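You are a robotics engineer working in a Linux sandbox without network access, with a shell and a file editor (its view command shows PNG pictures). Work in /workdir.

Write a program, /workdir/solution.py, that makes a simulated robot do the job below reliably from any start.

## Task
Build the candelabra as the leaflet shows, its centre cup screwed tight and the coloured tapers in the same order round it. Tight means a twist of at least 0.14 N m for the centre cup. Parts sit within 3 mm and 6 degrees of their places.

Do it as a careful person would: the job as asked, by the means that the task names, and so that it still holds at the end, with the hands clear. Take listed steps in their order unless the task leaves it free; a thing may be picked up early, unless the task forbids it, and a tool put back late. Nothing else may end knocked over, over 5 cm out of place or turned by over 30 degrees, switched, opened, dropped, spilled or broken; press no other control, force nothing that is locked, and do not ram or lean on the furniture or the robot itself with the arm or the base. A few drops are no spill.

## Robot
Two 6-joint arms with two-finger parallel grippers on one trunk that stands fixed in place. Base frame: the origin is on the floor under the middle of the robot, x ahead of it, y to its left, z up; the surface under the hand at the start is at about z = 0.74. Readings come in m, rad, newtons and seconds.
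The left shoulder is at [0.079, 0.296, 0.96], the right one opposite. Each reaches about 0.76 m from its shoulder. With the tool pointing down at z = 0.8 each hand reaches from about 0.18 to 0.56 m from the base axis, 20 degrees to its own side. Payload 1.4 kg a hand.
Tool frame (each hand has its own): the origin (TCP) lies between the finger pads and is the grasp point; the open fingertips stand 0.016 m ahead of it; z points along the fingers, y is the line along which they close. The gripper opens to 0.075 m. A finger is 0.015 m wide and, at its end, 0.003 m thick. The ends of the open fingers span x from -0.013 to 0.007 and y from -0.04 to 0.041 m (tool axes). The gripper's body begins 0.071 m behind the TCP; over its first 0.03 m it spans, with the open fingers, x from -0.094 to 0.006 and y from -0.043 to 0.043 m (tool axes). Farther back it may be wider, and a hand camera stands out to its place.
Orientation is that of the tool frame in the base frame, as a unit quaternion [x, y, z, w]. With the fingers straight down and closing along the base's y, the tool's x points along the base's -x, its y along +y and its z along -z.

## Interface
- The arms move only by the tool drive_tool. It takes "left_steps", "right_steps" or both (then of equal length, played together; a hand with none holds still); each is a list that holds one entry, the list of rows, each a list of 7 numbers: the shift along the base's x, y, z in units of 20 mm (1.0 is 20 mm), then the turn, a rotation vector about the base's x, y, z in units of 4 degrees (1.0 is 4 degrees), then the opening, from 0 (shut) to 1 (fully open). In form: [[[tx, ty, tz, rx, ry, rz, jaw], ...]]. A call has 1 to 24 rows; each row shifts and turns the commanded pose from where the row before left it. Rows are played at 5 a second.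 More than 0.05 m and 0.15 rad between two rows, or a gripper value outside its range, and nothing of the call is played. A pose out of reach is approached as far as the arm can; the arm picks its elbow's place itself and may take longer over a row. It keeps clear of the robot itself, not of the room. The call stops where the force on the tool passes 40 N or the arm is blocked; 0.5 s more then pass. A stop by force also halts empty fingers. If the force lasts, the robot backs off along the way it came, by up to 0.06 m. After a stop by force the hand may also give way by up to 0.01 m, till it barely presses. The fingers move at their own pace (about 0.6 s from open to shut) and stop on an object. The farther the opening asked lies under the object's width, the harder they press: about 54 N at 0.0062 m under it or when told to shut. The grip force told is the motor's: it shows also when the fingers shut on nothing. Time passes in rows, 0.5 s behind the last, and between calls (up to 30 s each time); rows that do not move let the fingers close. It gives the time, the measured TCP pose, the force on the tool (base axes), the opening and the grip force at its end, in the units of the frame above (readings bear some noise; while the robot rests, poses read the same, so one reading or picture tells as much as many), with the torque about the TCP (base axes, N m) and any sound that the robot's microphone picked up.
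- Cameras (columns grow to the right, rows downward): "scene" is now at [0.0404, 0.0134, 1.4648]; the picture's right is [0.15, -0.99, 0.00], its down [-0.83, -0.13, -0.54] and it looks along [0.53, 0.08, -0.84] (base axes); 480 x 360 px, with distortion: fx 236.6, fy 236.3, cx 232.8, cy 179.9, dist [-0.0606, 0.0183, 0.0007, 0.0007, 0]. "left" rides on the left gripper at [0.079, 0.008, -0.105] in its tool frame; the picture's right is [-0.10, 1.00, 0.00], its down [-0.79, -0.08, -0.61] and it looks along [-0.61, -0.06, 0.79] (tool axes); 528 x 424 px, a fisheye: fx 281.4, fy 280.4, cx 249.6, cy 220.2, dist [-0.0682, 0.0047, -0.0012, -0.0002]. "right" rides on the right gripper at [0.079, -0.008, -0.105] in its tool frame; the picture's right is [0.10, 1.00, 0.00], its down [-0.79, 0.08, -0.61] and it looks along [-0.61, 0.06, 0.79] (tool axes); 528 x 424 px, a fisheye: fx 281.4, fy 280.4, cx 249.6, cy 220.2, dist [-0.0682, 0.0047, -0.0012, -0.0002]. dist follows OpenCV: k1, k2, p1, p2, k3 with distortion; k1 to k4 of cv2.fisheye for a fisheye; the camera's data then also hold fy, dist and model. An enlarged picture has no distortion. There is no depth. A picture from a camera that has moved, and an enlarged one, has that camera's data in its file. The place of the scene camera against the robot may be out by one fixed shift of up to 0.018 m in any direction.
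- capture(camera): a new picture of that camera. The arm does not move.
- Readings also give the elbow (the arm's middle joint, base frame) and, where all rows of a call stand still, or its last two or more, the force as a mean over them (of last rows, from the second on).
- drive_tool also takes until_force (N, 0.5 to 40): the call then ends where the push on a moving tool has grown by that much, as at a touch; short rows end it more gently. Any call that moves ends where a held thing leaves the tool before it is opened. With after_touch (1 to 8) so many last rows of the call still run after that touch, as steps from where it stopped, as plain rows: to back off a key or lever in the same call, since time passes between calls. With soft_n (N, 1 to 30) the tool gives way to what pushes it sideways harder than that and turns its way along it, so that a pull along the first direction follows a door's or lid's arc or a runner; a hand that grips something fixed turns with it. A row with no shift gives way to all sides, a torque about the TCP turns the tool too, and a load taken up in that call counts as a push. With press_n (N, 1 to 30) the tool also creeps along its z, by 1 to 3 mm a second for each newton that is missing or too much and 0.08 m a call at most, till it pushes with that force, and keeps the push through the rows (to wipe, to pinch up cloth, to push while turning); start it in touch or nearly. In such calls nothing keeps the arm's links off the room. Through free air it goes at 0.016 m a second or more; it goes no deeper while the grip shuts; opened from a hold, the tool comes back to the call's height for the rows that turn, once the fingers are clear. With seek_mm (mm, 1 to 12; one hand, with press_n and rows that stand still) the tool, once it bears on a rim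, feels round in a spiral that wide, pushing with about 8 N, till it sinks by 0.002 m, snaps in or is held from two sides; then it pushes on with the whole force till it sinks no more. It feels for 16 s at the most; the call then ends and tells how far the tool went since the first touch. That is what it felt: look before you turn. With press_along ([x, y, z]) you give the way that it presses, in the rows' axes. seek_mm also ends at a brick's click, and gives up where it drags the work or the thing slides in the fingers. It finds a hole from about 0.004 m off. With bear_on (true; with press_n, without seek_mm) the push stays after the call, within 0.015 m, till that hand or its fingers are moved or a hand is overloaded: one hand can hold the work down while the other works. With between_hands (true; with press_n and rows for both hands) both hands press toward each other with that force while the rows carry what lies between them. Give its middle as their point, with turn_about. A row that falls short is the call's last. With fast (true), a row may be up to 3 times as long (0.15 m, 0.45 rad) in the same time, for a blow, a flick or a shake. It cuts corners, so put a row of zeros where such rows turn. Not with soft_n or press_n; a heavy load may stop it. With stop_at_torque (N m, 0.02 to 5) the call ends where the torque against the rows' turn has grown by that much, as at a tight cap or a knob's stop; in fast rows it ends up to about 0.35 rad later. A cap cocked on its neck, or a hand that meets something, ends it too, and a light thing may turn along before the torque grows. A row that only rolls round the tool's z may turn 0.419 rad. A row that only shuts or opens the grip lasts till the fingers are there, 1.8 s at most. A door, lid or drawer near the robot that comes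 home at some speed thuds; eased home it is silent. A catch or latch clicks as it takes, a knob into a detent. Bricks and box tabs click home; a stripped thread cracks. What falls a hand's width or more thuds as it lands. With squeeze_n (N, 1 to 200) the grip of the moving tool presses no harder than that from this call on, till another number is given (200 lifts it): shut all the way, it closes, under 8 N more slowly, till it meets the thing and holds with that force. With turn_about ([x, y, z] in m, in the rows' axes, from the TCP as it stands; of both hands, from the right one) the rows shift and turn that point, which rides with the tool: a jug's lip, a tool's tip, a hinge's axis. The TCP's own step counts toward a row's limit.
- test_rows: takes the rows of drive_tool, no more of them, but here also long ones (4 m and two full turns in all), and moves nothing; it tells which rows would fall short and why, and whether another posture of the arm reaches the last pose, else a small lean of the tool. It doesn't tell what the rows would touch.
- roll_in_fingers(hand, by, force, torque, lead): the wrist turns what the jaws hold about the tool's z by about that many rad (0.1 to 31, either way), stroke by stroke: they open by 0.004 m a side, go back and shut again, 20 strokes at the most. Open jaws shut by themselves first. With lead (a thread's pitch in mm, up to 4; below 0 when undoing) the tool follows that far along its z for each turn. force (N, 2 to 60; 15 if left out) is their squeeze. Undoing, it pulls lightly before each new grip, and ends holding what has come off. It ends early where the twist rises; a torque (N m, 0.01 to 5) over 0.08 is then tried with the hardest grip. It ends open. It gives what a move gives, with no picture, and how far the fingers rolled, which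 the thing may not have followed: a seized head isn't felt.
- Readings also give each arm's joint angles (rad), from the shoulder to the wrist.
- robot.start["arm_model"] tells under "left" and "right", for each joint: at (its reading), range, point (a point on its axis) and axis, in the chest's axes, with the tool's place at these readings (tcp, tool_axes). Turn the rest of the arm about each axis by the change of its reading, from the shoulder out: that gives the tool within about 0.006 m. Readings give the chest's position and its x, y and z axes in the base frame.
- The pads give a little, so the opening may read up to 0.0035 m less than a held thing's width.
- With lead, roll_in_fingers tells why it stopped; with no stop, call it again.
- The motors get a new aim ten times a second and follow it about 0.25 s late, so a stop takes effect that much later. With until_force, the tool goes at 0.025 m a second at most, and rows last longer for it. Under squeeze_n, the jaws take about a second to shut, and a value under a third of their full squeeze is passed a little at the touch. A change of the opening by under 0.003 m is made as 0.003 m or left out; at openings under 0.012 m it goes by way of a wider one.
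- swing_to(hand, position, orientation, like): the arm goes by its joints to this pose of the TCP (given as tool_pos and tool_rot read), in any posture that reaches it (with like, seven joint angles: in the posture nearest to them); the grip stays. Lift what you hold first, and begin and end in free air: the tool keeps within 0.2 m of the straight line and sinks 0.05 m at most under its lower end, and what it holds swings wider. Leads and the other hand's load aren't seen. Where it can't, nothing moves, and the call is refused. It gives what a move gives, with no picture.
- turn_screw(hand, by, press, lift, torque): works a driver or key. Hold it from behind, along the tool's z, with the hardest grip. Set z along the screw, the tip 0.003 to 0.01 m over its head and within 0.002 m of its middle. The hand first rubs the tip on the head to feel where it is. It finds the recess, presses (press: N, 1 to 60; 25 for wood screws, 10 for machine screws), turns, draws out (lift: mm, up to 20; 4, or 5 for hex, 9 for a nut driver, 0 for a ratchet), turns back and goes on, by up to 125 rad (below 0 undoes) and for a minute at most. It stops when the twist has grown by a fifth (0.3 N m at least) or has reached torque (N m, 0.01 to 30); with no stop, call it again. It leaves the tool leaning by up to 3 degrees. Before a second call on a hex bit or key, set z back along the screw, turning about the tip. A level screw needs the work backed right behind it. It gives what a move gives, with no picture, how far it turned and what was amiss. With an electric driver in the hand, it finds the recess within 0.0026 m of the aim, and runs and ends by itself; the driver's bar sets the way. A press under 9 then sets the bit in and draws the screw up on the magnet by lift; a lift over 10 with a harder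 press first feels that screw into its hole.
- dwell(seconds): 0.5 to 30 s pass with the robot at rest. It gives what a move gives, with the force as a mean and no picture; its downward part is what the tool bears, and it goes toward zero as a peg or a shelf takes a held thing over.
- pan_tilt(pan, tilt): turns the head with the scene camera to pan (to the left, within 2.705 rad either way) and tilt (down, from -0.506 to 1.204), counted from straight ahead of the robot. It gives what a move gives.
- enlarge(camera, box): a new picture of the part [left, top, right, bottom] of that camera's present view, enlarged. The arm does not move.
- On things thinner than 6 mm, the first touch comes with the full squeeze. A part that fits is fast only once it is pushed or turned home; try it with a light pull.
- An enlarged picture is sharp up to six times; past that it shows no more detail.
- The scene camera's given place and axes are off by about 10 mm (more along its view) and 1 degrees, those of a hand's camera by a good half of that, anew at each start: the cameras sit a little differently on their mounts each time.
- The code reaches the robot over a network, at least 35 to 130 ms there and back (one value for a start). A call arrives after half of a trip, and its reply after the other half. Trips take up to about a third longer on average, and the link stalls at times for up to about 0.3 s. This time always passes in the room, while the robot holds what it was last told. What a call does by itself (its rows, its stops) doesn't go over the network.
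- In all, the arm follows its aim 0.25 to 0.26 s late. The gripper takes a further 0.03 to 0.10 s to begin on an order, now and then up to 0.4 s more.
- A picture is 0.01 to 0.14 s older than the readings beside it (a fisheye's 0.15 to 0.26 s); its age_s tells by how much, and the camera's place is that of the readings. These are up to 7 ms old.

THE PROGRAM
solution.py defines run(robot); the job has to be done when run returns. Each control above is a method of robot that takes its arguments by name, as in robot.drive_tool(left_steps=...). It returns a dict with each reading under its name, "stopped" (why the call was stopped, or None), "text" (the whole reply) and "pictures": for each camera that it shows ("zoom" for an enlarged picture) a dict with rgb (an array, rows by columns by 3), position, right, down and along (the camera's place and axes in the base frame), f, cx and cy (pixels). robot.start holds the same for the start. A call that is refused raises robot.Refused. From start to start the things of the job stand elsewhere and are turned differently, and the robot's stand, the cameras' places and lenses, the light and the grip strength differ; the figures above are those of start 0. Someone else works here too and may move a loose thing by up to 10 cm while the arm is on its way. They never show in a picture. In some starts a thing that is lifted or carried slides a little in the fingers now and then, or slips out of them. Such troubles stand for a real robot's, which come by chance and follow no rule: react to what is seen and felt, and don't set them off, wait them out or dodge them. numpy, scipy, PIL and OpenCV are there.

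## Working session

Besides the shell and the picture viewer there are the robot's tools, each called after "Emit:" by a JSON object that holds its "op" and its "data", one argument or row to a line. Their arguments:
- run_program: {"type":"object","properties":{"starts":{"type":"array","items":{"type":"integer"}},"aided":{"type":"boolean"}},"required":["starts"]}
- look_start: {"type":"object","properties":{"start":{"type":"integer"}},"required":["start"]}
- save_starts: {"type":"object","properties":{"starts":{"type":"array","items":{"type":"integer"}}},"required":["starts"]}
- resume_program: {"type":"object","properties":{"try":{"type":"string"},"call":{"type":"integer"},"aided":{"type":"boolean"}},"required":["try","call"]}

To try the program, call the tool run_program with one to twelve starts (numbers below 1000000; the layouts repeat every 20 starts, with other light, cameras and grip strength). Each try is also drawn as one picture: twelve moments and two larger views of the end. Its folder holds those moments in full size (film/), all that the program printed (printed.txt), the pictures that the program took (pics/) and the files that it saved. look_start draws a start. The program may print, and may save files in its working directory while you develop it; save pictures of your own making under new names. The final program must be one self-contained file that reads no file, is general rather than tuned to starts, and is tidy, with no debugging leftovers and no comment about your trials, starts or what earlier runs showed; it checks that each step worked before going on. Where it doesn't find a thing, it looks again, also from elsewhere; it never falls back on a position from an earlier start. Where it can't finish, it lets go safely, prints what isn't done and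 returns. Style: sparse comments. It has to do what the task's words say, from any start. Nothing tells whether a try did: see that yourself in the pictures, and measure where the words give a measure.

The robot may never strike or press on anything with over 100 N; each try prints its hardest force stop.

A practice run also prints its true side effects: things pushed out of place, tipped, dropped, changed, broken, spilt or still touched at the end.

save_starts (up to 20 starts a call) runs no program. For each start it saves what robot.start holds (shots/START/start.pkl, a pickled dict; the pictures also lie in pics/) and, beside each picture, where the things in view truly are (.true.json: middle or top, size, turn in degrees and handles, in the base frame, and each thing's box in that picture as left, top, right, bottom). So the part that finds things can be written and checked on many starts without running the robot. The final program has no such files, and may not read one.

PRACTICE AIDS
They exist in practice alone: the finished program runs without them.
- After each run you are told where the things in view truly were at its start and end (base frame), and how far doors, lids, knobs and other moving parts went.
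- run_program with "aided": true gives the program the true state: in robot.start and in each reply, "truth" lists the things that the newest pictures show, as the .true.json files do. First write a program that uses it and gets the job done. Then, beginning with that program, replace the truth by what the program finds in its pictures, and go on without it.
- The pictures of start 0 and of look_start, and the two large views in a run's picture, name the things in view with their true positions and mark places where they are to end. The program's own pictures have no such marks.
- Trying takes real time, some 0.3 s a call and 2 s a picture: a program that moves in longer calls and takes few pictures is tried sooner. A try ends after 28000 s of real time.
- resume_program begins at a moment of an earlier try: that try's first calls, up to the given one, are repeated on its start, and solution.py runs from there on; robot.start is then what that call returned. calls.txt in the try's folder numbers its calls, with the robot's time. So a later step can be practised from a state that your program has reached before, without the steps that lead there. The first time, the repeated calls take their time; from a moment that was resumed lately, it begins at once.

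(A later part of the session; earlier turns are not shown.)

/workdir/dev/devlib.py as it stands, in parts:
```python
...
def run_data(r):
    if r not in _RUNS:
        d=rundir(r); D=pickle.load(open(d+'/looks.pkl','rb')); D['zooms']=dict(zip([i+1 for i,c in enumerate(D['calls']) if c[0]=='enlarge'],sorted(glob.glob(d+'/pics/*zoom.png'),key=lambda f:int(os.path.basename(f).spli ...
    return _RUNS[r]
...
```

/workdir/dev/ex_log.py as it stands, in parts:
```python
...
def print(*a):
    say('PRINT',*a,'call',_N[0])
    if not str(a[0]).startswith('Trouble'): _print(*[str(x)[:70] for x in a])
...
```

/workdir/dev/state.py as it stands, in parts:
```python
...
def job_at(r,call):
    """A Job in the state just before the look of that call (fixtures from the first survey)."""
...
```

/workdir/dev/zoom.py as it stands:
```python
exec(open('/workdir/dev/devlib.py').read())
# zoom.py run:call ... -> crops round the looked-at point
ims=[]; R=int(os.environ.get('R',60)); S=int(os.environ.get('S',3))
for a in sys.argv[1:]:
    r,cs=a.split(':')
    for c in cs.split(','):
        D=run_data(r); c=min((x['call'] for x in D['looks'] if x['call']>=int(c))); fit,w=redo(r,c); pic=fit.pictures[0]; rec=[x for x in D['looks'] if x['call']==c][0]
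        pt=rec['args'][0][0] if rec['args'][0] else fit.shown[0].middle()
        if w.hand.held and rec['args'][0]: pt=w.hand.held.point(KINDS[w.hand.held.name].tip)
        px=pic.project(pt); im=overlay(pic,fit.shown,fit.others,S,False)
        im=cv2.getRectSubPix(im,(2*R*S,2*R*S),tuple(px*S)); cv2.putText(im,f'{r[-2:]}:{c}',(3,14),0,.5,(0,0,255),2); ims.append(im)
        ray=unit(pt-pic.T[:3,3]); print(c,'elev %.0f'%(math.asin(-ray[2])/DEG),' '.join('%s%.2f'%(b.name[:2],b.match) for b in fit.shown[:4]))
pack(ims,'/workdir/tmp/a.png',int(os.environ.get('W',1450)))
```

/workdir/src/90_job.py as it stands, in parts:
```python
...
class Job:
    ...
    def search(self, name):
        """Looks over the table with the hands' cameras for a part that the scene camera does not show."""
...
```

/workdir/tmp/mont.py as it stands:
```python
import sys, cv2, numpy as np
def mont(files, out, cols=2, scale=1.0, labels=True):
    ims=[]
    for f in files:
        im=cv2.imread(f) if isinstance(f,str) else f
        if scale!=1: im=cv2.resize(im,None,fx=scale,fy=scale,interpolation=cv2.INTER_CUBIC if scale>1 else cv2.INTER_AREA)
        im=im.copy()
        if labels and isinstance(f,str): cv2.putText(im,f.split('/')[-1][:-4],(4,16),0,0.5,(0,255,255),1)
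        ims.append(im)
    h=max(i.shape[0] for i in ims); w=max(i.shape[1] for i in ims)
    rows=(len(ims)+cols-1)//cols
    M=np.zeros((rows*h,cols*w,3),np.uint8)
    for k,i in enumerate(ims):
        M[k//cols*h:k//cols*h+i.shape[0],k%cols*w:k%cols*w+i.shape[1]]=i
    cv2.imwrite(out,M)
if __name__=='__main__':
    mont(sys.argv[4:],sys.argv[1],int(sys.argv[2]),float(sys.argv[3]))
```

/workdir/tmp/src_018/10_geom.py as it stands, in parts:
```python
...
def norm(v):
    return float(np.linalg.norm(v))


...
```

View /workdir/tmp/a.png

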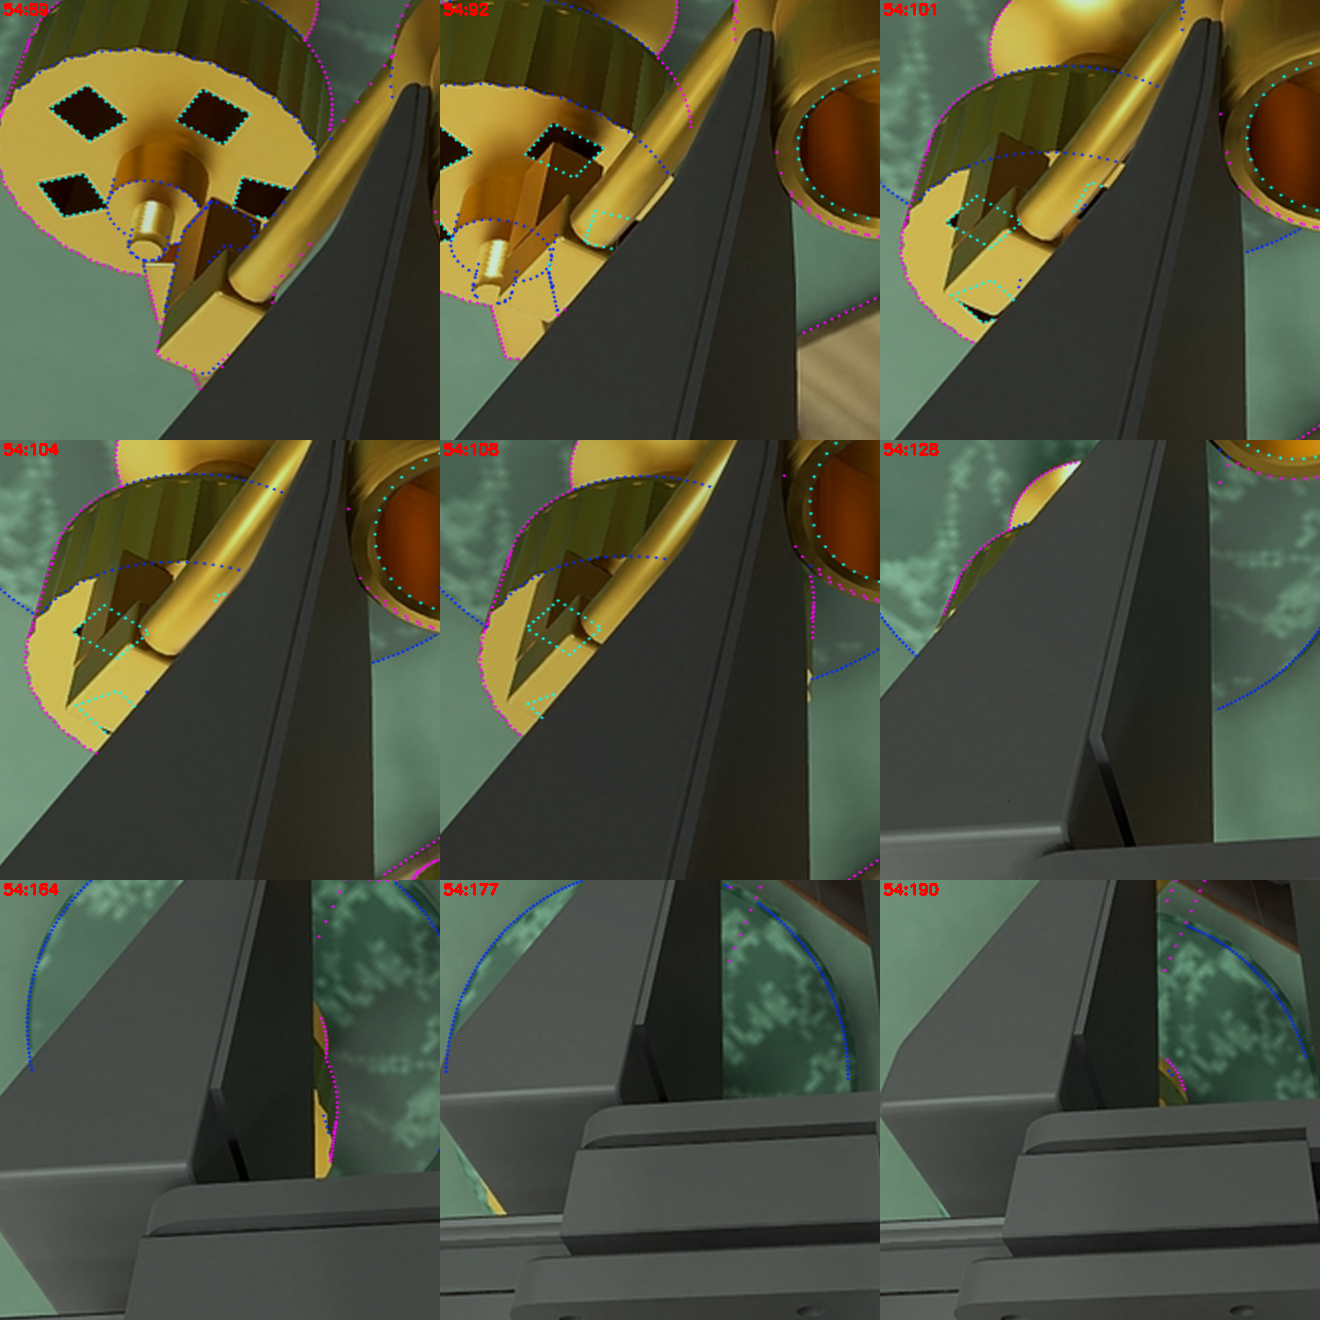

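```bash
cd /workdir; cat src/30_fit.py; cat dev/devlib.py | head -120
```

```text
# ---------------------------------------------------------------- fitting shapes to pictures

def brass_tint(rgb):
    r, g, b = rgb[..., 0], rgb[..., 1], rgb[..., 2]
    return np.clip(5.0 * ((0.5 * r + 0.5 * np.minimum(g, r) - b) / (r + g + b + 45) - 0.06), 0, 1.3)


def black_tint(rgb):
    high, low = rgb.max(-1), rgb.min(-1)
    return np.clip(1.35 - (high - low) / 28 - np.maximum(high - 170, 0) / 90, 0, 1)


def wood_tint(rgb):
    return np.clip(0.4 + 6 * (rgb[..., 0] - rgb[..., 1]) / (rgb.sum(-1) + 45), 0, 1)


def wax_tint(colour):
    wanted = (np.array(colour, np.float32) + 5) / (sum(colour) + 15)

    def tint(rgb):
        share = (rgb + 5) / (rgb.sum(-1, keepdims=True) + 15)
        return np.clip(1.15 - 5 * np.linalg.norm(share - wanted, axis=-1), 0, 1)
    return tint


def greenish(rgb):
    r, g, b = rgb[..., 0], rgb[..., 1], rgb[..., 2]
    return (g > 1.03 * r) & (g > 1.05 * b) & (r < 1.2 * b)


def colour_gain(rgb):
    """What makes the green of the table the same for each camera."""
    green = rgb[greenish(cv2.blur(rgb, (5, 5))) & (rgb[..., 1] > 60)]
    return np.array([112, 145, 119]) / np.median(green, axis=0) if len(green) > 2000 else np.ones(3)


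def darkness(rgb):
    return -0.55 * np.log(rgb.sum(-1) + 60)


def slopes_of(picture, tint):
    """Where a tint rises in a picture, at half size, as vectors of length under one."""
    if tint not in picture.layers:
        small = cv2.resize(picture.rgb, None, fx=0.5, fy=0.5, interpolation=cv2.INTER_AREA)
        level = cv2.GaussianBlur(tint(small.astype(np.float32)).astype(np.float32), (0, 0), 1.3)
        field = np.dstack(np.gradient(level)[::-1])
        field /= np.linalg.norm(field, axis=-1, keepdims=True) + 0.035
        field[[0, -1]] = field[:, [0, -1]] = 0
        picture.layers[tint] = field
    return picture.layers[tint]


def peaks_of(score, count, apart):
    top = np.argwhere(score >= cv2.dilate(score, np.ones((apart, apart), np.uint8)))
    return top[np.argsort(-score[tuple(top.T)])[:count]]


class Tie:
    """What is believed of a body's pose, on its own or relative to another body."""

    def __init__(self, body, spread, on=None, T=None):
        self.body, self.on = body, on
        self.T = T if T is not None else body.T.copy() if on is None else inv(on.T) @ body.T
        spread = np.asarray(spread, float)
        self.weight = np.diag(spread ** -2.0) if spread.ndim == 1 else np.linalg.inv(spread)

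    def linear(self):
        """The error in the believed pose's axes, and how it grows with each body's nudge."""
        believed = self.T if self.on is None else self.on.T @ self.T
        back = np.kron(np.eye(2), believed[:3, :3].T)
        slopes = {self.body: back}
        if self.on is not None:
            lever = np.eye(6)
            lever[:3, 3:] = -skew(self.body.p - self.on.p)
            slopes[self.on] = -back @ lever
        return back @ between(believed, self.body.T), slopes


def spread(shift, turn):
    """Standard deviations along and about x, y and z, from mm and degrees."""
    return np.r_[np.ones(3) * shift * MM, np.ones(3) * turn * DEG]


class Edges:
    """The edges of one body that a picture should show."""

    def __init__(self, picture, body, others, most=420):
        self.picture, self.body = picture, body
        eye = picture.T[:3, 3]
        rows = body.shape.edges(apply(inv(body.T), eye))
        self.local, self.tangent, self.kind = rows[:, :3], rows[:, 3:6], rows[:, 6]
        self.side = np.zeros(len(rows))
        pixels, normals, seen_from = self.view()
        self.keep(picture.holds(pixels, 4) & (seen_from[:, 2] > 0.03))
        self.keep(np.arange(len(self.local)) % (len(self.local) // (3 * most) + 1) == 0)
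        pixels, normals, seen_from = self.view()
        distance = np.linalg.norm(seen_from, axis=1)
        close = np.maximum(0.35 * MM * picture.f[0] / distance, 0.5)[:, None]
        probes = pixels + normals * np.array([-close, close, -close - 2.2, close + 2.2])
        rays = picture.rays(probes.reshape(-1, 2))
        bodies = [body] + [b for b in others if b is not body]
        depths = np.array([b.shape.depth(apply(inv(b.T), eye), rays @ b.T[:3, :3]) for b in bodies])
        depths = depths.reshape(len(bodies), 4, -1)
        first = depths.min(0)
        owner = np.where(np.isfinite(first), depths.argmin(0), -1)
        covered = (owner[2:] > 0) & (first[2:] < distance - 3 * MM)
        visible = (first[:2].max(0) > distance - 1.5 * MM) & ~covered.any(0)
        own = owner == 0
        border = (own[0] != own[1]) & (own[0] == own[2]) & (own[1] == own[3])
        alike = np.array([b.shape.tint is body.shape.tint for b in bodies] + [False])
        against_other = ~alike[np.where(own[2], owner[3], owner[2])]
        self.side = np.where(border & against_other & (self.kind != FAINT), np.where(own[0], -1.0, 1.0), 0.0)
        step = np.abs(np.minimum(first[0], 9) - np.minimum(first[1], 9)) > 8 * MM
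        inner = own[2] & own[3] & ((self.kind != OUTLINE) | step)
        self.keep(visible & (border | inner | (self.kind == FAINT)))
        self.keep(np.arange(len(self.local)) % (len(self.local) // most + 1) == 0)
        self.offsets = self.strengths = None

    def keep(self, which):
        self.local, self.tangent = self.local[which], self.tangent[which]
        self.kind, self.side = self.kind[which], self.side[which]

    def view(self):
        to_camera = inv(self.picture.T) @ self.body.T
        c = apply(to_camera, self.local)
        pixels = self.picture.to_pixels(c)
        along = unit(self.picture.to_pixels(c + 1e-4 * self.tangent @ to_camera[:3, :3].T) - pixels)
        return pixels, np.c_[along[:, 1], -along[:, 0]], c

    def response(self, reach):
        """How much each step across each edge looks like that edge."""
        pixels, normals, _ = self.view()
        steps = np.arange(-reach - 4, reach + 5)
        lines = pixels[:, None] + steps[:, None] * normals[:, None]
        along = np.c_[-normals[:, 1], normals[:, 0]][:, None]
        strips = [sample(self.picture.smooth(), lines + k * along) for k in (-1.2, 1.2)]
        colour = (strips[0] + strips[1]) / 2
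        return pixels, normals, self.likeness(colour, self.picture.holds(lines[:, 3:-3], 1))

    def likeness(self, colour, inside):
        change = np.linalg.norm(colour[:, 4:-2] - colour[:, 2:-4], axis=-1)
        strength = change / (change + 22)
        tint = self.body.shape.tint(colour)
        rise = (tint[:, 6:] + tint[:, 5:-1] - tint[:, 1:-5] - tint[:, :-6]) / 2
        even, least = (0.65, 0.45) if self.body.shape.matt else (0.35, 0.06)
        fitting = np.where(self.side[:, None] == 0, 0.6, np.clip(even + 2.2 * self.side[:, None] * rise, least, 1))
        light = colour.sum(-1)
        darkens = (light[:, 1:-5] - light[:, 5:-1]) / (light[:, 1:-5] + light[:, 5:-1] + 30)
        fitting = np.where(self.kind[:, None] == HOLE, np.clip(0.2 + 3.5 * darkens, 0.03, 1.2), fitting)
        return change, strength * fitting * inside

    def search(self, reach):
        """Keeps the three likeliest places of each edge."""
        self.pixels, self.normals, (change, score) = self.response(reach)
        before, at, after = change[:, :-2], change[:, 1:-1], change[:, 2:]
        peaks = np.where((at >= before) & (at > after), score[:, 1:-1], 0)
        fine = np.clip((before - after) / (2 * np.minimum(before - 2 * at + after, -1e-6)), -0.5, 0.5)
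        places = np.arange(-reach, reach + 1) + fine
        best = np.argsort(-peaks * np.exp(-0.5 * (places / reach) ** 2), axis=1)[:, :3]
        self.offsets = np.take_along_axis(places, best, 1)
        self.strengths = np.take_along_axis(peaks, best, 1)

    def votes(self, shifts):
        """How well the edges fit the picture under each shift, given in double pixels."""
        pixels, normals, _ = self.view()
        total = np.zeros(shifts.shape[:-1], np.float32)
        cues = [(self.body.shape.tint, self.side), (darkness, 1.0 * (self.kind == HOLE))]
        for tint, sign in cues + [(darkness, 0.7 * self.side), (darkness, -0.7 * self.side)] * self.body.shape.matt:
            used = np.flatnonzero(sign)[::len(sign) // 130 + 1]
            if len(used):
                field = slopes_of(self.picture, tint)
                at = np.rint((pixels[used] - 0.5) / 2).astype(int)[:, None, None] + shifts
                met = field[np.clip(at[..., 1], 0, len(field) - 1), np.clip(at[..., 0], 0, field.shape[1] - 1)]
                way = (normals[used] * sign[used, None]).astype(np.float32)[:, None, None]
                total += (np.maximum((met * way).sum(-1), 0) ** 2).sum(0) * (len(sign) // 130 + 1)
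        return total

    def linear(self, width):
        """Residuals in pixels, their weights, and how they follow a shift of each point."""
        pixels, _, c = self.view()
        gaps = self.offsets - ((pixels - self.pixels) * self.normals).sum(1, keepdims=True)
        odds = self.strengths ** 2 * np.exp(-0.5 * (gaps / width) ** 2)
        total = odds.sum(1) + 1e-12
        weight = total / (total + 0.06)
        nf = self.normals * self.picture.f
        slope = np.c_[nf, -(nf * c[:, :2]).sum(1) / c[:, 2]] / c[:, 2:]
        return (odds * gaps).sum(1) / total, weight, slope @ self.picture.T[:3, :3].T


class Fit:
    """Moves the tied bodies till their edges lie on those in the pictures."""

    def __init__(self, pictures, shown, ties, hiding=()):
        self.pictures, self.shown, self.ties = pictures, list(shown), ties
        self.others = self.shown + [b for b in hiding if b not in self.shown]
        self.free = list(dict.fromkeys(tie.body for tie in ties))
        self.slot = {b: slice(6 * i, 6 * i + 6) for i, b in enumerate(self.free)}
        self.edges, self.covariance, self.strain = [], None, 0.0

    def trace(self, most=420):
        pairs = [(p, b) for p in self.pictures for b in self.shown if in_sight(p, b)]
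        edges = [Edges(p, b, [o for o in self.others if in_sight(p, o)], most) for p, b in pairs]
        self.edges = [e for e in edges if len(e.local) > 3]

    def rows(self, picture, seen, points, slope):
        J = np.zeros((len(slope), 6 * len(self.free)))
        for body, sign in ((seen, 1), (picture.carrier, -1)):
            if body in self.slot:
                J[:, self.slot[body]] += sign * np.c_[slope, np.cross(points - body.p, slope)]
        return J

    def normal_equations(self, width, noise):
        size = 6 * len(self.free)
        H, g, self.strain = np.zeros((size, size)), np.zeros(size), 0.0
        for tie in self.ties:
            error, slopes = tie.linear()
            J = np.zeros((6, size))
            for body, slope in slopes.items():
                if body in self.slot:
                    J[:, self.slot[body]] = slope
            H += J.T @ tie.weight @ J
            g -= J.T @ tie.weight @ error
            self.strain += error @ tie.weight @ error
        for edges in self.edges:
            gaps, weight, slope = edges.linear(width)
            J = self.rows(edges.picture, edges.body, edges.body.point(edges.local), slope)
            weight = weight / (1.3 * noise ** 2 + (0.25 * MM) ** 2 * (slope ** 2).sum(1))
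            # A whole outline may show a little wider or narrower than it is.
            outward = weight * edges.side
            swell = J.T @ outward
            loose = outward @ edges.side + 1 / (0.04 + (0.08 * MM) ** 2 * (slope ** 2).sum(1).mean())
            H += J.T @ (J * weight[:, None]) - np.outer(swell, swell) / loose
            g += J.T @ (weight * gaps) - swell * (outward @ gaps) / loose
        return H, g

    def descend(self, width, noise):
        for _ in range(3):
            H, g = self.normal_equations(width, noise)
            step = np.linalg.solve(H, g)
            for body in self.free:
                body.T = nudged(body.T, step[self.slot[body]])
        self.covariance = np.linalg.inv(H)

    def refine(self, widths=(5, 3, 1.8, 1.1, 0.8), most=420):
        for i, width in enumerate(widths):
            if i % 2 == 0:
                self.trace(most)
            for edges in self.edges:
                edges.search(int(2.2 * width + 2))
            self.descend(width, width)
        self.grade()
        return self

    def poses(self):
        return [b.T.copy() for b in self.free]

    def restore(self, poses):
        for body, T in zip(self.free, poses):
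            body.T = T.copy()

    def merit(self):
        return self.match - 0.002 * self.strain

    def slack(self, picture, body, point):
        """How many pixels a point of a body may be off, going by the ties alone."""
        self.edges = []
        slope = picture.T[:3, :2].T * picture.f[0] / norm(point - picture.T[:3, 3])
        J = self.rows(picture, body, point, slope)
        return math.sqrt(np.diag(J @ np.linalg.solve(self.normal_equations(1, 1)[0], J.T)).max())

    def seek(self, picture, group, reach, tries=3):
        """Looks for a group of bodies up to reach pixels from where they are believed to be."""
        self.trace(260)
        wanted = [e for e in self.edges if e.picture is picture and e.body in group]
        if not wanted:
            return self
        steps = np.arange(-int(reach / 2), int(reach / 2) + 1)
        shifts = np.dstack(np.meshgrid(steps, steps))
        score = sum(e.votes(shifts) for e in wanted) * np.exp(-0.9 * (shifts ** 2).sum(-1) / reach ** 2)
        peaks = peaks_of(score.astype(np.float32), tries, 7)
        moves = [2.0 * shifts[tuple(k)] for k in peaks if score[tuple(k)] >= 0.72 * score[tuple(peaks[0])]]
        start, results = self.poses(), []
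        steady = [e for e in self.edges if e.body not in group and e.body.match > 0.55]
        for move in moves + [np.zeros(2)] * all(norm(move) > 5 for move in moves):
            self.restore(start)
            self.edges = wanted + steady
            for edges in self.edges:
                edges.pixels, edges.normals, _ = edges.view()
                edges.offsets = edges.normals @ move[:, None] * (edges in wanted)
                edges.strengths = np.full(edges.offsets.shape, 1.0)
            self.descend(reach, 8)
            self.refine((5, 3, 1.6), 200)
            results.append((self.merit(), self.poses()))
        self.restore(max(results, key=lambda r: r[0])[1])
        return self

    def ransack(self, body, poses, reach, tries=5):
        """Tries a body in many poses, and seeks it from those whose outline promises most."""
        picture, promises, results = self.pictures[0], [], []
        steps = np.arange(-int(reach / 2), int(reach / 2) + 1)
        for body.T in poses:
            self.trace(130)
            votes = [e.votes(np.dstack(np.meshgrid(steps, steps))).max() / (len(e.local) + 20) for e in self.edges]
            promises.append(sum(votes))
        for i in np.argsort(promises)[-tries:]:
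            body.T = poses[i]
            self.seek(picture, [body], reach, 1).refine((2, 1.2), 200)
            results.append((self.merit(), self.match, body.T))
        _, body.match, body.T = max(results, key=lambda result: result[0])

    def grade(self):
        """Gives each body the share of its edges that were found in place."""
        self.found, self.sought = dict.fromkeys(self.shown, 0.0), dict.fromkeys(self.shown, 0)
        for edges in self.edges:
            self.found[edges.body] += edges.linear(1.0)[1].sum()
            self.sought[edges.body] += len(edges.local)
        for body in self.shown:
            body.match = self.found[body] / (self.sought[body] + 5)
        self.match = sum(self.found.values()) / (sum(self.sought.values()) + 5)


def in_sight(picture, body):
    c = apply(inv(picture.T), body.middle())
    if c[2] < 0.02:
        return c[2] > -body.shape.radius and norm(c) < 2 * body.shape.radius
    size = 1.3 * picture.f[0] * body.shape.radius * norm(c) / c[2] ** 2
    return bool(picture.holds(picture.to_pixels(c), -size))
import glob, pickle, time, sys, os
os.environ['OPENBLAS_NUM_THREADS']='1'
for _f in sorted(glob.glob('/workdir/src/*.py')):
    exec(compile(open(_f).read(), _f, 'exec'))
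sys.path.insert(0,'/workdir/tmp')
from mont import mont
np.set_printoptions(precision=4, suppress=True, linewidth=170)
def zooms(run):
    L=pickle.load(open(glob.glob(f'/workdir/runs/{run}*/log.pkl')[0],'rb')); out=[]; last={}
    for n,k,r,t in L:
        last={**last,**{a:b for a,b in r.items() if a!='pictures'}}
        if 'zoom' in r['pictures']: out.append((k['camera'],r['pictures']['zoom'],last))
    return L[0][2],out
def stated(d):
    c=Body('cam',None,Picture.stated_pose(d)); return Picture(d,c,np.eye(4))
def overlay(pic, bodies, hiding=(), scale=2, crop=True, pad=14):
    im=cv2.resize(pic.rgb[...,::-1],None,fx=scale,fy=scale,interpolation=cv2.INTER_CUBIC); allp=[]
    for b in bodies:
        if not in_sight(pic,b): continue
        e=Edges(pic,b,[o for o in list(bodies)+list(hiding) if in_sight(pic,o)],900)
        if not len(e.local): continue
        px,_,_=e.view(); allp.append(px)
        for p,s,k in zip(px,e.side,e.kind):
            q=((p+0.5)*scale-0.5)*16
            cv2.circle(im,(int(q[0]),int(q[1])),14,(255,0,255) if s else (255,255,0) if k==HOLE else (255,40,0),-1,cv2.LINE_AA,4)
    if crop and allp:
        a=np.vstack(allp); lo=np.maximum(a.min(0)-pad,0)*scale; hi=(a.max(0)+pad)*scale
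        im=im[int(lo[1]):int(hi[1]),int(lo[0]):int(hi[0])]
    return im
def pack(ims,out,W=1900):
    rows=[[]]; 
    for im in ims:
        im=im[:,:W]
        if rows[-1] and sum(i.shape[1] for i in rows[-1])+im.shape[1]>W: rows.append([])
        rows[-1].append(im)
    w=max(sum(i.shape[1] for i in r) for r in rows)
    M=np.zeros((sum(max(i.shape[0] for i in r) for r in rows),w,3),np.uint8); y=0
    for r in rows:
        x=0
        for i in r: M[y:y+i.shape[0],x:x+i.shape[1]]=i; x+=i.shape[1]
        y+=max(i.shape[0] for i in r)
    cv2.imwrite(out,M)
import json
def truth(k): return json.load(open(glob.glob(f'/workdir/shots/{k%20}/pics/*scene.true.json')[0]))['things']
def survey_data(k):
    d=pickle.load(open(f'/workdir/runs/007_start{k}/survey.pkl','rb'))
    class R: start=d['start']
    link=Link(R); room=Room(link); m=d['mosaic']; room.head.T=m['T'].copy(); room.stated=m['T'].copy()
    m={**m,'rgb':np.clip(m['rgb']*colour_gain(d['whole'][0]),0,255).astype(np.uint8)}
    return d,link,room,Picture(m,room.head,np.eye(4))
K12=[2,3,4,5,8,9,10,13,14,16,17,19]
def surveyed(k):
    f=f'/workdir/tmp/sv{k}.pkl'
    d,link,room,pic=survey_data(k)
    s=Survey(room,pic); s.boards(); card=s.leaflet(); s.candelabra(Body('foot',FOOT,np.eye(4)),[]); s.racked_arms(); s.stood_tapers()
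    s.hunt({'arm':(ARM,5),'centre cup':(CENTRE_CUP,1)}); s.hunt({'dish':(DISH,6)})
    room.parts=s.found; room.fixtures=[card]+s.clutter()
    return link,room,[Hand(link,x) for x in HANDS]
def rundir(r): return sorted(glob.glob(f'/workdir/runs/{r}*'),key=len)[0]
def load_pic(f):
    j=json.load(open(f[:-4]+'.json')); j=j.get('camera_data',j); return {**j,'rgb':cv2.imread(f)[...,::-1].copy()}
_LAST=[None]; _grade=Fit.grade
def _g(self): _grade(self); _LAST[0]=self
Fit.grade=_g
_RUNS={}
def run_data(r):
    if r not in _RUNS:
        d=rundir(r); D=pickle.load(open(d+'/looks.pkl','rb')); D['zooms']=dict(zip([i+1 for i,c in enumerate(D['calls']) if c[0]=='enlarge'],sorted(glob.glob(d+'/pics/*zoom.png'),key=lambda f:int(os.path.basename(f).split('_')[0])))); _RUNS[r]=D
    return _RUNS[r]
def shape_of(n,i): return (RACK,TRAY)[i] if n=='board' else TAPERS[n] if n in WAX else KINDS[n].shape
def rebuild(r,call):
    D=run_data(r); rec=[x for x in D['looks'] if x['call']==call][0]
    class R: start=D['start']
    link=Link(R); room=Room(link); h=Hand(link,rec['side'])
    B=[Body(n,shape_of(n,i),T.copy(),db,None,None if seat is None else seat.copy()) for i,(n,T,db,on,seat) in enumerate(rec['state'])]
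    for b,s in zip(B,rec['state']):
        b.on=None if s[3] in (None,-2) else (B+[h.body])[s[3]]
        if b.on is h.body: h.held=b
    room.boards,room.parts=B[:2],B[2:]; h.joints=lambda:rec['q']; h.q=rec['q']; link.readings[h.side+'_gripper_width']=rec['width']; h.update()
    h.error,h.doubt,h.view.mount,h.body.T=rec['error'].copy(),rec['doubt'].copy(),rec['mount'],rec['T0'].copy()
    if h.held: h.held.T=h.T@h.held.seat
    rgb=np.clip(cv2.imread(D['zooms'][call])[...,::-1]*rec['gain'],0,255).astype(np.uint8)
    h.picture=lambda *a,**k: Picture({**rec['cam'],'rgb':rgb},h.body,h.view.mount)
    if rec.get('above'):
        A=rec['above']; room.head.T=A['head'].copy(); rgb2=np.clip(cv2.imread(D['zooms'][call+1])[...,::-1]*rec['gain2'],0,255).astype(np.uint8)
        room.picture=lambda *a: Picture({'rgb':rgb2,'f':A['f'][0],'cx':A['centre'][0],'cy':A['centre'][1]},room.head,A['mount'])
    elif len(rec['args'][0])>1: rec['args']=(rec['args'][0][:1],{})
    w=Worker(h,room,Planner(room,[h])); w.grip=h.held and KINDS[h.held.name]
    return w,B[rec['target']],rec
def redo(r,call):
    w,t,rec=rebuild(r,call)
    try: w.look(t,*rec['args'][0],**rec['args'][1])
    except Failed as e: print('LOST',e)
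    return _LAST[0],w
def mosaic_of(r,i=0):
    D=run_data(r); s=D['surveys'][i]
    class R: start=D['start']
    link=Link(R); room=Room(link); room.head.T=s['head'].copy()
    rgb=cv2.imread(rundir(r)+'/m%04d.png'%s['call'])[...,::-1].copy(); rgb[grown(opened((rgb==(112,145,119)).all(-1),3),3)]=(90,60,120)
    return link,room,Picture({'rgb':rgb,'f':s['f'][0],'cx':s['centre'][0],'cy':s['centre'][1]},room.head,s['mount']),s
```

```bash
cd /workdir; cat > tmp/held.py <<'E'
import re,glob,numpy as np
for d in sorted(glob.glob('runs/01[6789]_*')):
    L=open(d+'/log.txt').read().split('\n'); what=''
    for i,l in enumerate(L):
        if m:=re.match(r'>> (\w+) (\w+)',l): what=m[1]+' '+m[2]
        if m:=re.match(r'LOOK #(\d+) (\w+) (\w+).*held \[(.*?)\] \[(.*?)\] (.*)',l):
            a=np.array(m[4].split(),float); b=np.array(m[5].split(),float)
            if np.linalg.norm(b[:2])>6 or (abs(b[2])>6 and 'arm' in what) or np.linalg.norm(a)>9:
                prev=[x for x in L[max(0,i-5):i] if 'drive_tool' in x][-1:]
                F=re.search(r'F=\[(.*?)\]',prev[0])[1] if prev else ''
                print(d[5:8],d[-2:],m[1],m[2],what,a,b,m[6][:24],'F',F)
E
python3 tmp/held.py
```

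```text
016 20 34 ok mount arm [13.6  3.7  7. ] [-1.3  0.6  4.6] fo0.71/289 ar0.46/317 bo F 2.6 0.4 -0.9
016 20 39 ok mount arm [-4.   4.4 14.7] [-6.6 -5.4  0.7] fo0.75/576 ar0.67/534 bo F 2.1 -1.3 -0.5
016 20 45 ok mount arm [-7.7  1.   7.2] [-1.  -9.6  0.9] fo0.76/579 ar0.60/531 bo F 8.9 -1.0 -0.2
016 21 133 ok mount arm [-1.3  3.8  8.4] [ 1.6  4.1 -2. ] fo0.68/113 ar0.70/207 ar F -2.4 1.5 -1.7
016 21 164 ok mount arm [-1.5  3.1  9.6] [ 1.3  4.2 -1.7] ar0.77/185 bo0.66/83 ar0 F -1.7 -1.2 -0.8
016 21 224 ok mount arm [ 2.5 -0.7 -9.8] [-0.4 -5.4  0.2] fo0.67/376 ar0.76/366 ar F -0.3 2.3 1.2
016 22 617 ok mount white [-2.6 -0.7 15.1] [ 0.1 -8.7 -0.4] ce0.81/241 wh0.46/154 di F -0.5 1.4 0.8
016 22 622 ok mount white [  0.5   0.9 -12.2] [0.2 8.3 1.4] ce0.81/496 wh0.60/309 di F -1.4 1.3 -0.4
016 22 636 ok mount white [-0.6 19.2 13.4] [16.3 -8.   6.1] ce0.64/563 wh0.35/235 di F -0.5 -0.3 0.3
016 22 715 ok mount white [ -4.5 -17.5  -1.9] [-1.2 -1.5  0.6] wh0.48/143 bo0.00/0 0.1s F -1.3 0.0 0.2
016 29 296 ok mount arm [-3.7 -2.2 14.6] [-0.6  6.8  1.4] fo0.60/101 ar0.55/239 ar F 2.1 -1.2 0.1
016 29 314 ok mount arm [ 3.4  9.  -7.2] [ 2.6 -4.7 -4.7] fo0.67/353 ar0.60/343 ar F -1.1 0.4 2.0
016 29 318 ok mount arm [ 3.1  8.2 -3.7] [ 4.3 -2.6 -3.7] fo0.67/401 ar0.70/354 ar F -1.4 0.8 0.7
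016 29 381 ok take arm [ 3.8 -1.6  1.7] [-3.  -5.8  0.9] ar0.81/269 bo0.58/211 ce F -1.6 -0.6 -1.2
016 33 661 ok mount white [-4.6 -0.3  8.3] [ 0.5 -4.8 -0.3] ce0.78/309 wh0.47/124 di F 1.9 -1.1 0.2
016 36 188 ok mount arm [ -0.7  -0.8 -11.4] [ 0.4 -6.6  0.4] fo0.69/325 ar0.71/333 ar F -1.9 0.8 4.9
016 36 192 ok mount arm [  0.1  -0.3 -10. ] [ 0.5 -6.1  0.3] fo0.64/272 ar0.70/368 ar F 1.1 0.2 5.3
016 36 196 ok mount arm [ 0.8  0.4 -9.4] [-0.3 -5.9 -0.3] fo0.61/234 ar0.69/359 ar F 0.9 0.8 5.6
016 36 200 ok mount arm [  2.5   0.4 -11.8] [ 0.7 -7.1 -0.2] fo0.59/229 ar0.69/344 ar F 1.8 0.0 4.8
018 40 633 ok mount white [ 4.1  0.1 -8.2] [0.1 5.5 0.1] ce0.70/424 wh0.52/298 di F -0.2 0.3 0.2
018 40 758 ok mount orange [ 7.9 -0.8 -5.8] [ 0.5  6.8 -0.4] ar0.62/100 or0.85/142 di F -0.5 0.9 0.1
018 40 771 ok mount orange [-7.9  0.6  5.8] [-0.4 -7.6  0.2] ar0.76/192 or0.85/143 di F 0.9 0.0 0.5
018 42 769 ok mount orange [ 7.2  0.  -6.1] [ 0.   6.7 -0. ] ar0.51/127 or0.66/179 di F 1.6 0.7 0.4
018 42 772 ok mount orange [-12.6   0.5   9.6] [ -0.4 -11.5   0.2] ar0.73/195 or0.82/188 di F 0.9 0.9 0.3
018 42 822 ok mount orange [ 7.9 -0.7 -5.6] [ 0.4  6.1 -0.2] ar0.61/128 or0.69/176 di F 0.1 2.2 0.4
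018 42 839 ok mount orange [-7.7  0.7  5.5] [-0.4 -6.9  0.2] ar0.72/189 or0.85/137 di F 0.3 0.3 0.8
018 43 602 ok take dish [12.9  0.  -7. ] [-0.   0.4 -1.4] di0.73/249 bo0.57/200 ar F 0.9 -6.1 -7.0
018 44 809 ok mount orange [ 7.1 -0.3 -1.9] [ 0.2  6.  -0.3] ar0.58/151 or0.67/201 di F 1.1 1.4 -0.3
018 45 460 ok mount dish [ 0.7 -0.3  0.3] [ 0.7 12.8 -2.5] ce0.72/514 di0.74/169 ar F 1.2 3.3 -0.1
018 45 730 ok mount orange [ 6.  -0.1 -4.1] [ 0.1  6.  -0.1] ar0.64/126 or0.75/168 di F 0.9 -0.1 -1.0
018 46 885 ok mount white [-2.3 -0.1 -5.5] [1.8 8.9 1.1] ce0.70/430 wh0.46/317 di F 0.6 -0.9 0.3
018 47 545 ok take dish [-2.7 -0.1  0.7] [ 2.   9.1 -0.3] di0.61/272 bo0.00/0 or0. F -0.4 1.3 0.4
018 48 885 ok mount orange [ 6.7 -0.3 -4.3] [ 0.2  6.1 -0.4] ar0.56/118 or0.84/141 di F 1.0 0.6 0.5
018 48 893 ok mount orange [-8.2 -0.1  5.6] [ 0.1 -7.   0.1] ar0.67/163 or0.83/143 di F 0.1 1.2 -0.6
018 48 918 ok mount orange [ 8.1 -0.2 -7.7] [ 0.2  7.6 -0.1] ar0.57/136 or0.67/164 di F 0.4 1.6 0.1
018 48 930 ok mount orange [-13.7   0.1  11.5] [ -0.1 -13.7  -0. ] ar0.71/185 or0.83/136 di F 0.2 0.3 -0.2
018 48 933 ok mount orange [ 6.5 -0.2 -4.5] [ 0.1  6.4 -0.1] ar0.56/90 or0.85/134 di0 F -0.6 -1.2 -1.5
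018 48 938 ok mount orange [ 7.3 -1.8 -5.9] [ 0.9  6.1 -0.7] ar0.60/102 or0.72/142 di F 0.8 0.9 0.3
018 48 942 ok mount orange [-14.1   2.   10.5] [ -1.3 -13.3   0.5] ar0.73/191 or0.84/140 di F 1.2 0.8 -0.3
018 49 836 ok mount orange [ 7.3 -0.9 -5.3] [ 0.5  5.7 -0.3] ar0.67/140 or0.72/178 di F 1.6 2.3 1.1
018 49 849 ok mount orange [-7.4  0.9  5.3] [-0.6 -6.3  0.3] ar0.73/183 or0.84/150 di F 0.0 -0.9 0.9
019 54 92 ok mount arm [-13.4  14.8  -0. ] [ -2.3  -2.1 -12. ] fo0.60/378 ar0.77/249 ar F 0.3 0.1 -0.3
019 54 128 ok mount arm [ -1.5   0.2 -15.2] [-0.2 -9.5 -0.1] fo0.60/381 ar0.71/299 ar F -1.9 -0.3 4.0
019 54 132 ok mount arm [  0.2   0.8 -15.8] [-0.2 -9.1 -0.6] fo0.61/327 ar0.62/305 ar F -0.7 0.5 1.7
019 54 167 ok mount arm [  2.    0.5 -10.6] [ 0.2 -6.9 -0.3] fo0.62/332 ar0.62/317 ar F -2.1 0.3 4.3
019 54 177 ok mount arm [-9.5  7.3  3.1] [ 3.7 -2.4 -3.7] fo0.61/435 ar0.58/311 ar F -1.3 -1.4 1.9
019 57 147 ok mount arm [-24.2  20.5  -4.5] [  0.3  -2.9 -19.9] fo0.59/550 ar0.71/298 ar F -1.0 -0.1 5.9
019 57 188 ok mount arm [ -1.7  -0.4 -11.9] [ 0.7 -7.9  0.2] fo0.65/659 ar0.54/319 ar F -3.3 -0.2 5.5
019 57 192 ok mount arm [-1.3  0.8 -9.1] [-0.1 -6.7 -0.5] fo0.66/684 ar0.61/353 ar F -0.6 1.3 4.6
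019 57 332 ok mount arm [  8.2  -7.8 -20.4] [ -2.2 -16.1   5.2] fo0.59/513 ar0.45/404 ar F 0.0 -0.2 -1.5
019 57 338 ok mount arm [-1.9 -0.8 22.7] [-2.1 15.5  0.4] fo0.62/512 ar0.70/419 ar F -1.8 -0.6 0.6
019 61 152 ok mount arm [ 3.1  0.  -9.2] [-0.4 -5.1 -0.3] fo0.66/390 ar0.73/376 ar F -0.7 0.0 2.1
019 61 156 ok mount arm [ 3.7 -0.1 -9.1] [-0.1 -5.   0.2] fo0.63/338 ar0.68/351 ar F 2.3 -1.3 5.0
```

```bash
cd /workdir; python3 dev/sm.py 019_start57 | cut -c1-400 | head -12;  R=130 S=1 W=1600 python3 dev/zoom.py 019_start57:135,139,143,147,152,156,160,184,188,328,332,338
```

```text
019_start57 S19/0 s#15 
 L arm t12 l30 m#35 (22 24 20 c18 r-0) ok 
 L arm t3 l20 m#73 (22 23 14 r-0) ok 
 L arm t3 l20 m#107 (26 25 13 r0) ok 
 L arm t3 l0 m#140 (30 19 22) [arm does not go in.#160] S19/3 m#168 (25 24 24 27 c27 24 22 21) [arm does not go in.#208] S19/3 m#216 (28 21 23 22 c21 24 28 24 21 c20 24 24 22 c20) [arm does not go in.#274] S19/3 m#287 (30 22 23 22 c21 26 22 24 22 c22 45 8) [something is in way of left hand.#341] S19/3 l#352 S19/3 
 L arm t60 l20 m#379 (23 15 r1) ok l#406 S19/4 l#431 S19/4 
 R arm t62 l10 LOST#448 [arm?.#448] S19/4 
 R arm t62 l10 m#474 (22 25 25 21 c22 23 24 15 r0) ok 
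 L centre cup t0 l30 m#530 (13 5) ok s#545 tq0.26@99.59 tq0.29@99.68 tq0.26@99.76 tq0.39@99.48 
 R dish t17 l30 m#698 (23 24 21 c21 24 24 23 c22 23 22 22 13 2 c1) ok 
 R dish t1 l30 m#771 (21 20 14 1) ok 
 R dish t0 l15 m#801 (22 20 17 1) ok 
135 elev 55 ar0.77 bo0.66 ce0.73 ar0.00
140 elev 51 ar0.71 bo0.67 ce0.71 ar0.00
147 elev 49 fo0.59 ar0.71 ar0.69 ar0.70
147 elev 49 fo0.59 ar0.71 ar0.69 ar0.70
153 elev 51 fo0.63 ar0.64 ar0.84 ar0.72
159 elev 52 fo0.65 ar0.55 ar0.83 ar0.76
170 elev 51 fo0.68 ar0.72 ar0.82 ar0.00
185 elev 53 fo0.66 ar0.53 ar0.78 ar0.76
188 elev 51 fo0.65 ar0.54 ar0.79 ar0.79
329 elev 63 fo0.59 ar0.61 ar0.79 ar0.82
332 elev 58 fo0.59 ar0.45 ar0.73 ar0.81
338 elev 75 fo0.62 ar0.70 ar0.39 ar0.82
```

View /workdir/tmp/a.png

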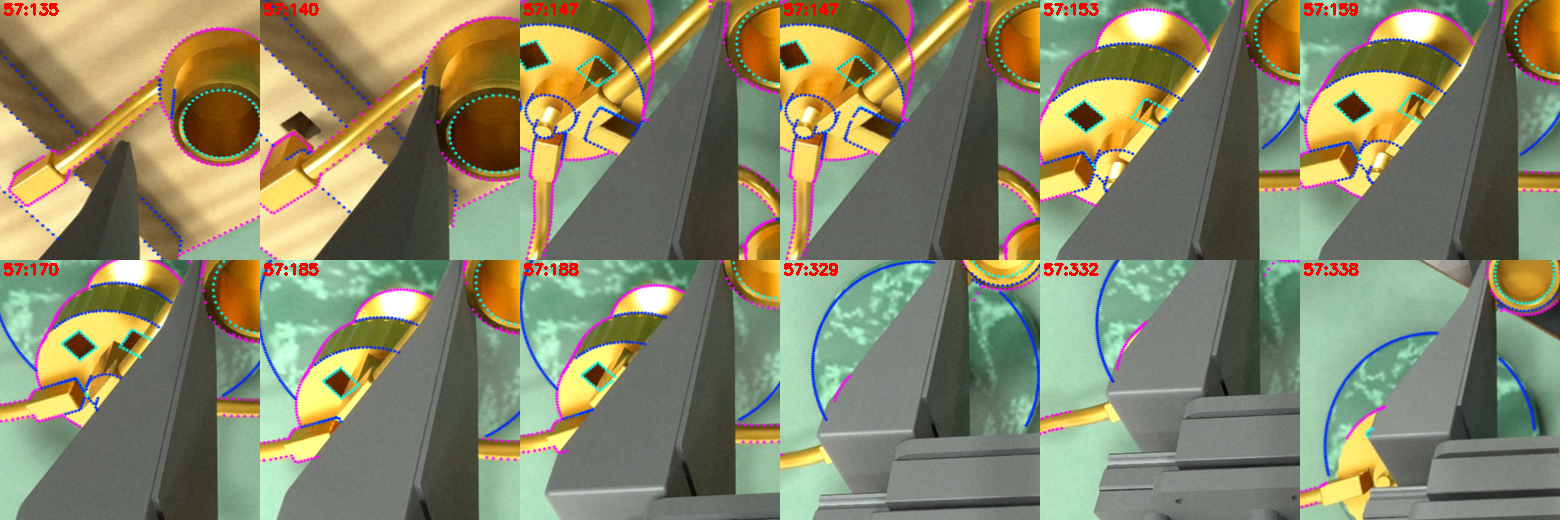

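```bash
cd /workdir; awk '/call 48[0-9]/,/SURVEY call 5/' runs/019_start58/log.txt | cut -c1-230 | head -40; cat dev/state.py; cat > tmp/t.py <<'E'
exec(open('dev/state.py').read())
j=job_at('019_start58',498)
print(j.room.edge.reshape(-1,2))
D=run_data('019_start58')
print(D.keys(), D['sends'][0].keys() if isinstance(D['sends'][0],dict) else D['sends'][0])
E
python3 tmp/t.py; sed -n 495,502p runs/019_start58/calls.txt | cut -c1-300
```

```text
>> take dish  call 487
   route 3 nodes
   #488 drive_tool t=801.5 l n=24 F=[-1.2 1.2 -0.2] w=72.6  
   #489 drive_tool t=803.5 l n=7 F=[-0.1 1.2 1.3] w=72.6  
LOOK #490 ok dish moved [-1.5 -1.9 -2.2] [0.1 0.3 0.1] di0.78/198 bo0.76/315 di0.82/126 te0.77/28 ar0.00/0 0.4s
   #491 drive_tool t=805.5 l n=4 F=[0.0 2.2 1.7] w=72.6  
LOOK #492 ok dish moved [-0.7 -0.9 -0.1] [0.3 0.1 0.2] di0.83/183 bo0.75/266 di0.84/95 te0.00/0 wh0.61/52 0.3s
   #493 drive_tool t=807.6 l n=5 F=[-0.8 1.4 0.7] w=72.6  
   #494 drive_tool t=808.7 l n=2 F=[0.2 0.8 -0.2] w=72.6  
   #495 drive_tool t=809.8 l n=2 F=[-0.7 0.9 0.0] w=72.6  
   #496 drive_tool t=811.9 l n=1 F=[0.3 0.5 1.6] w=54.7  
   #497 drive_tool t=813.7 l n=6 F=[-0.2 1.1 -1.6] w=54.7  
LOOK #498 ok dish moved [-0.8 -0.1 0.1] [0.6 -0.2 -0.6] held [-0.8 -0.1 0.1] [0.6 -0.2 -0.6] di0.82/157 bo0.72/279 di0.81/75 te0.75/25 ar0.00/0 0.3s
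>> mount dish call 498
   route 3 nodes
   #499 drive_tool t=818.0 l n=20 F=[0.2 0.9 -0.1] w=15.0 stopped in row 8 (left hand): the held thing left the tool; the commanded pose is now the measured one 
PRINT Trouble: the left arm was stopped: stopped in row 8 (left hand): the held thing left the tool; the commanded pose is now the measured one. call 499
   #500 drive_tool t=818.8 l n=1 F=[-0.7 1.3 -0.6] w=0.0  
   #501 drive_tool t=820.1 l n=1 F=[-0.1 0.4 0.7] w=73.6  
   route 1 nodes
   #502 drive_tool t=826.0 l n=24 F=[0.0 -0.4 0.0] w=73.6  
   #503 drive_tool t=827.1 l n=2 F=[-0.1 0.9 0.3] w=73.6  
SURVEY call 509 found 18 members 9 foot [0.406 0.051 0.740] -16  5s ['yellow', 'orange', 'pink', 'blue', 'teal']
exec(open('/workdir/dev/svtest.py').read().split("if __name__")[0])
def job_at(r,call):
    """A Job in the state just before the look of that call (fixtures from the first survey)."""
    D=run_data(r); i=[k for k,s in enumerate(D['surveys']) if 'found' in s][0]
    job,pic,s,_=job_of(r,i); job.survey(()); room=job.room
    rec=[x for x in D['looks'] if x['call']<=call][-1]
    B=[Body(n,shape_of(n,i),T.copy(),db,None,None if seat is None else seat.copy()) for i,(n,T,db,on,seat) in enumerate(rec['state'])]
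    for w in job.workers:
        h=w.hand; mine=[x for x in D['looks'] if x['side']==h.side]; x=([y for y in mine if y['call']<=call] or mine or [None])[-1 if any(y['call']<=call for y in mine) else 0]
        if x: h.error,h.view.mount=x['error'].copy(),x['mount']
    h=[w.hand for w in job.workers if w.hand.side==rec['side']][0]
    h.q=rec['q']; h.body.T=rec['T0'].copy()
    for b,s in zip(B,rec['state']):
        b.on=None if s[3] in (None,-2) else (B+[h.body])[s[3]]
        if b.on is h.body: h.held=b
    room.boards,room.parts=B[:2],B[2:]
    job.foot=[b for b in B if b.name=='foot'][0]; job.arms[0].base.part=job.foot
    for pl in job.places:
        pl.part=None
        if pl.on:
            for b in B:
                if b.on is pl.on and (b.name==pl.name or pl.name is None and b.name in WAX) and norm(b.p-pl.T[:3,3])<4*MM: pl.part=b
    return job,rec
495 809.8 s drive_tool
496 811.9 s drive_tool
497 813.7 s drive_tool
498 813.9 s enlarge
499 818.0 s drive_tool
500 818.8 s drive_tool
501 820.1 s drive_tool
502 826.0 s drive_toolTraceback (most recent call last):
  File "/workdir/tmp/t.py", line 3, in <module>
    print(j.room.edge.reshape(-1,2))
          ^^^^^^
AttributeError: 'tuple' object has no attribute 'room'
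```

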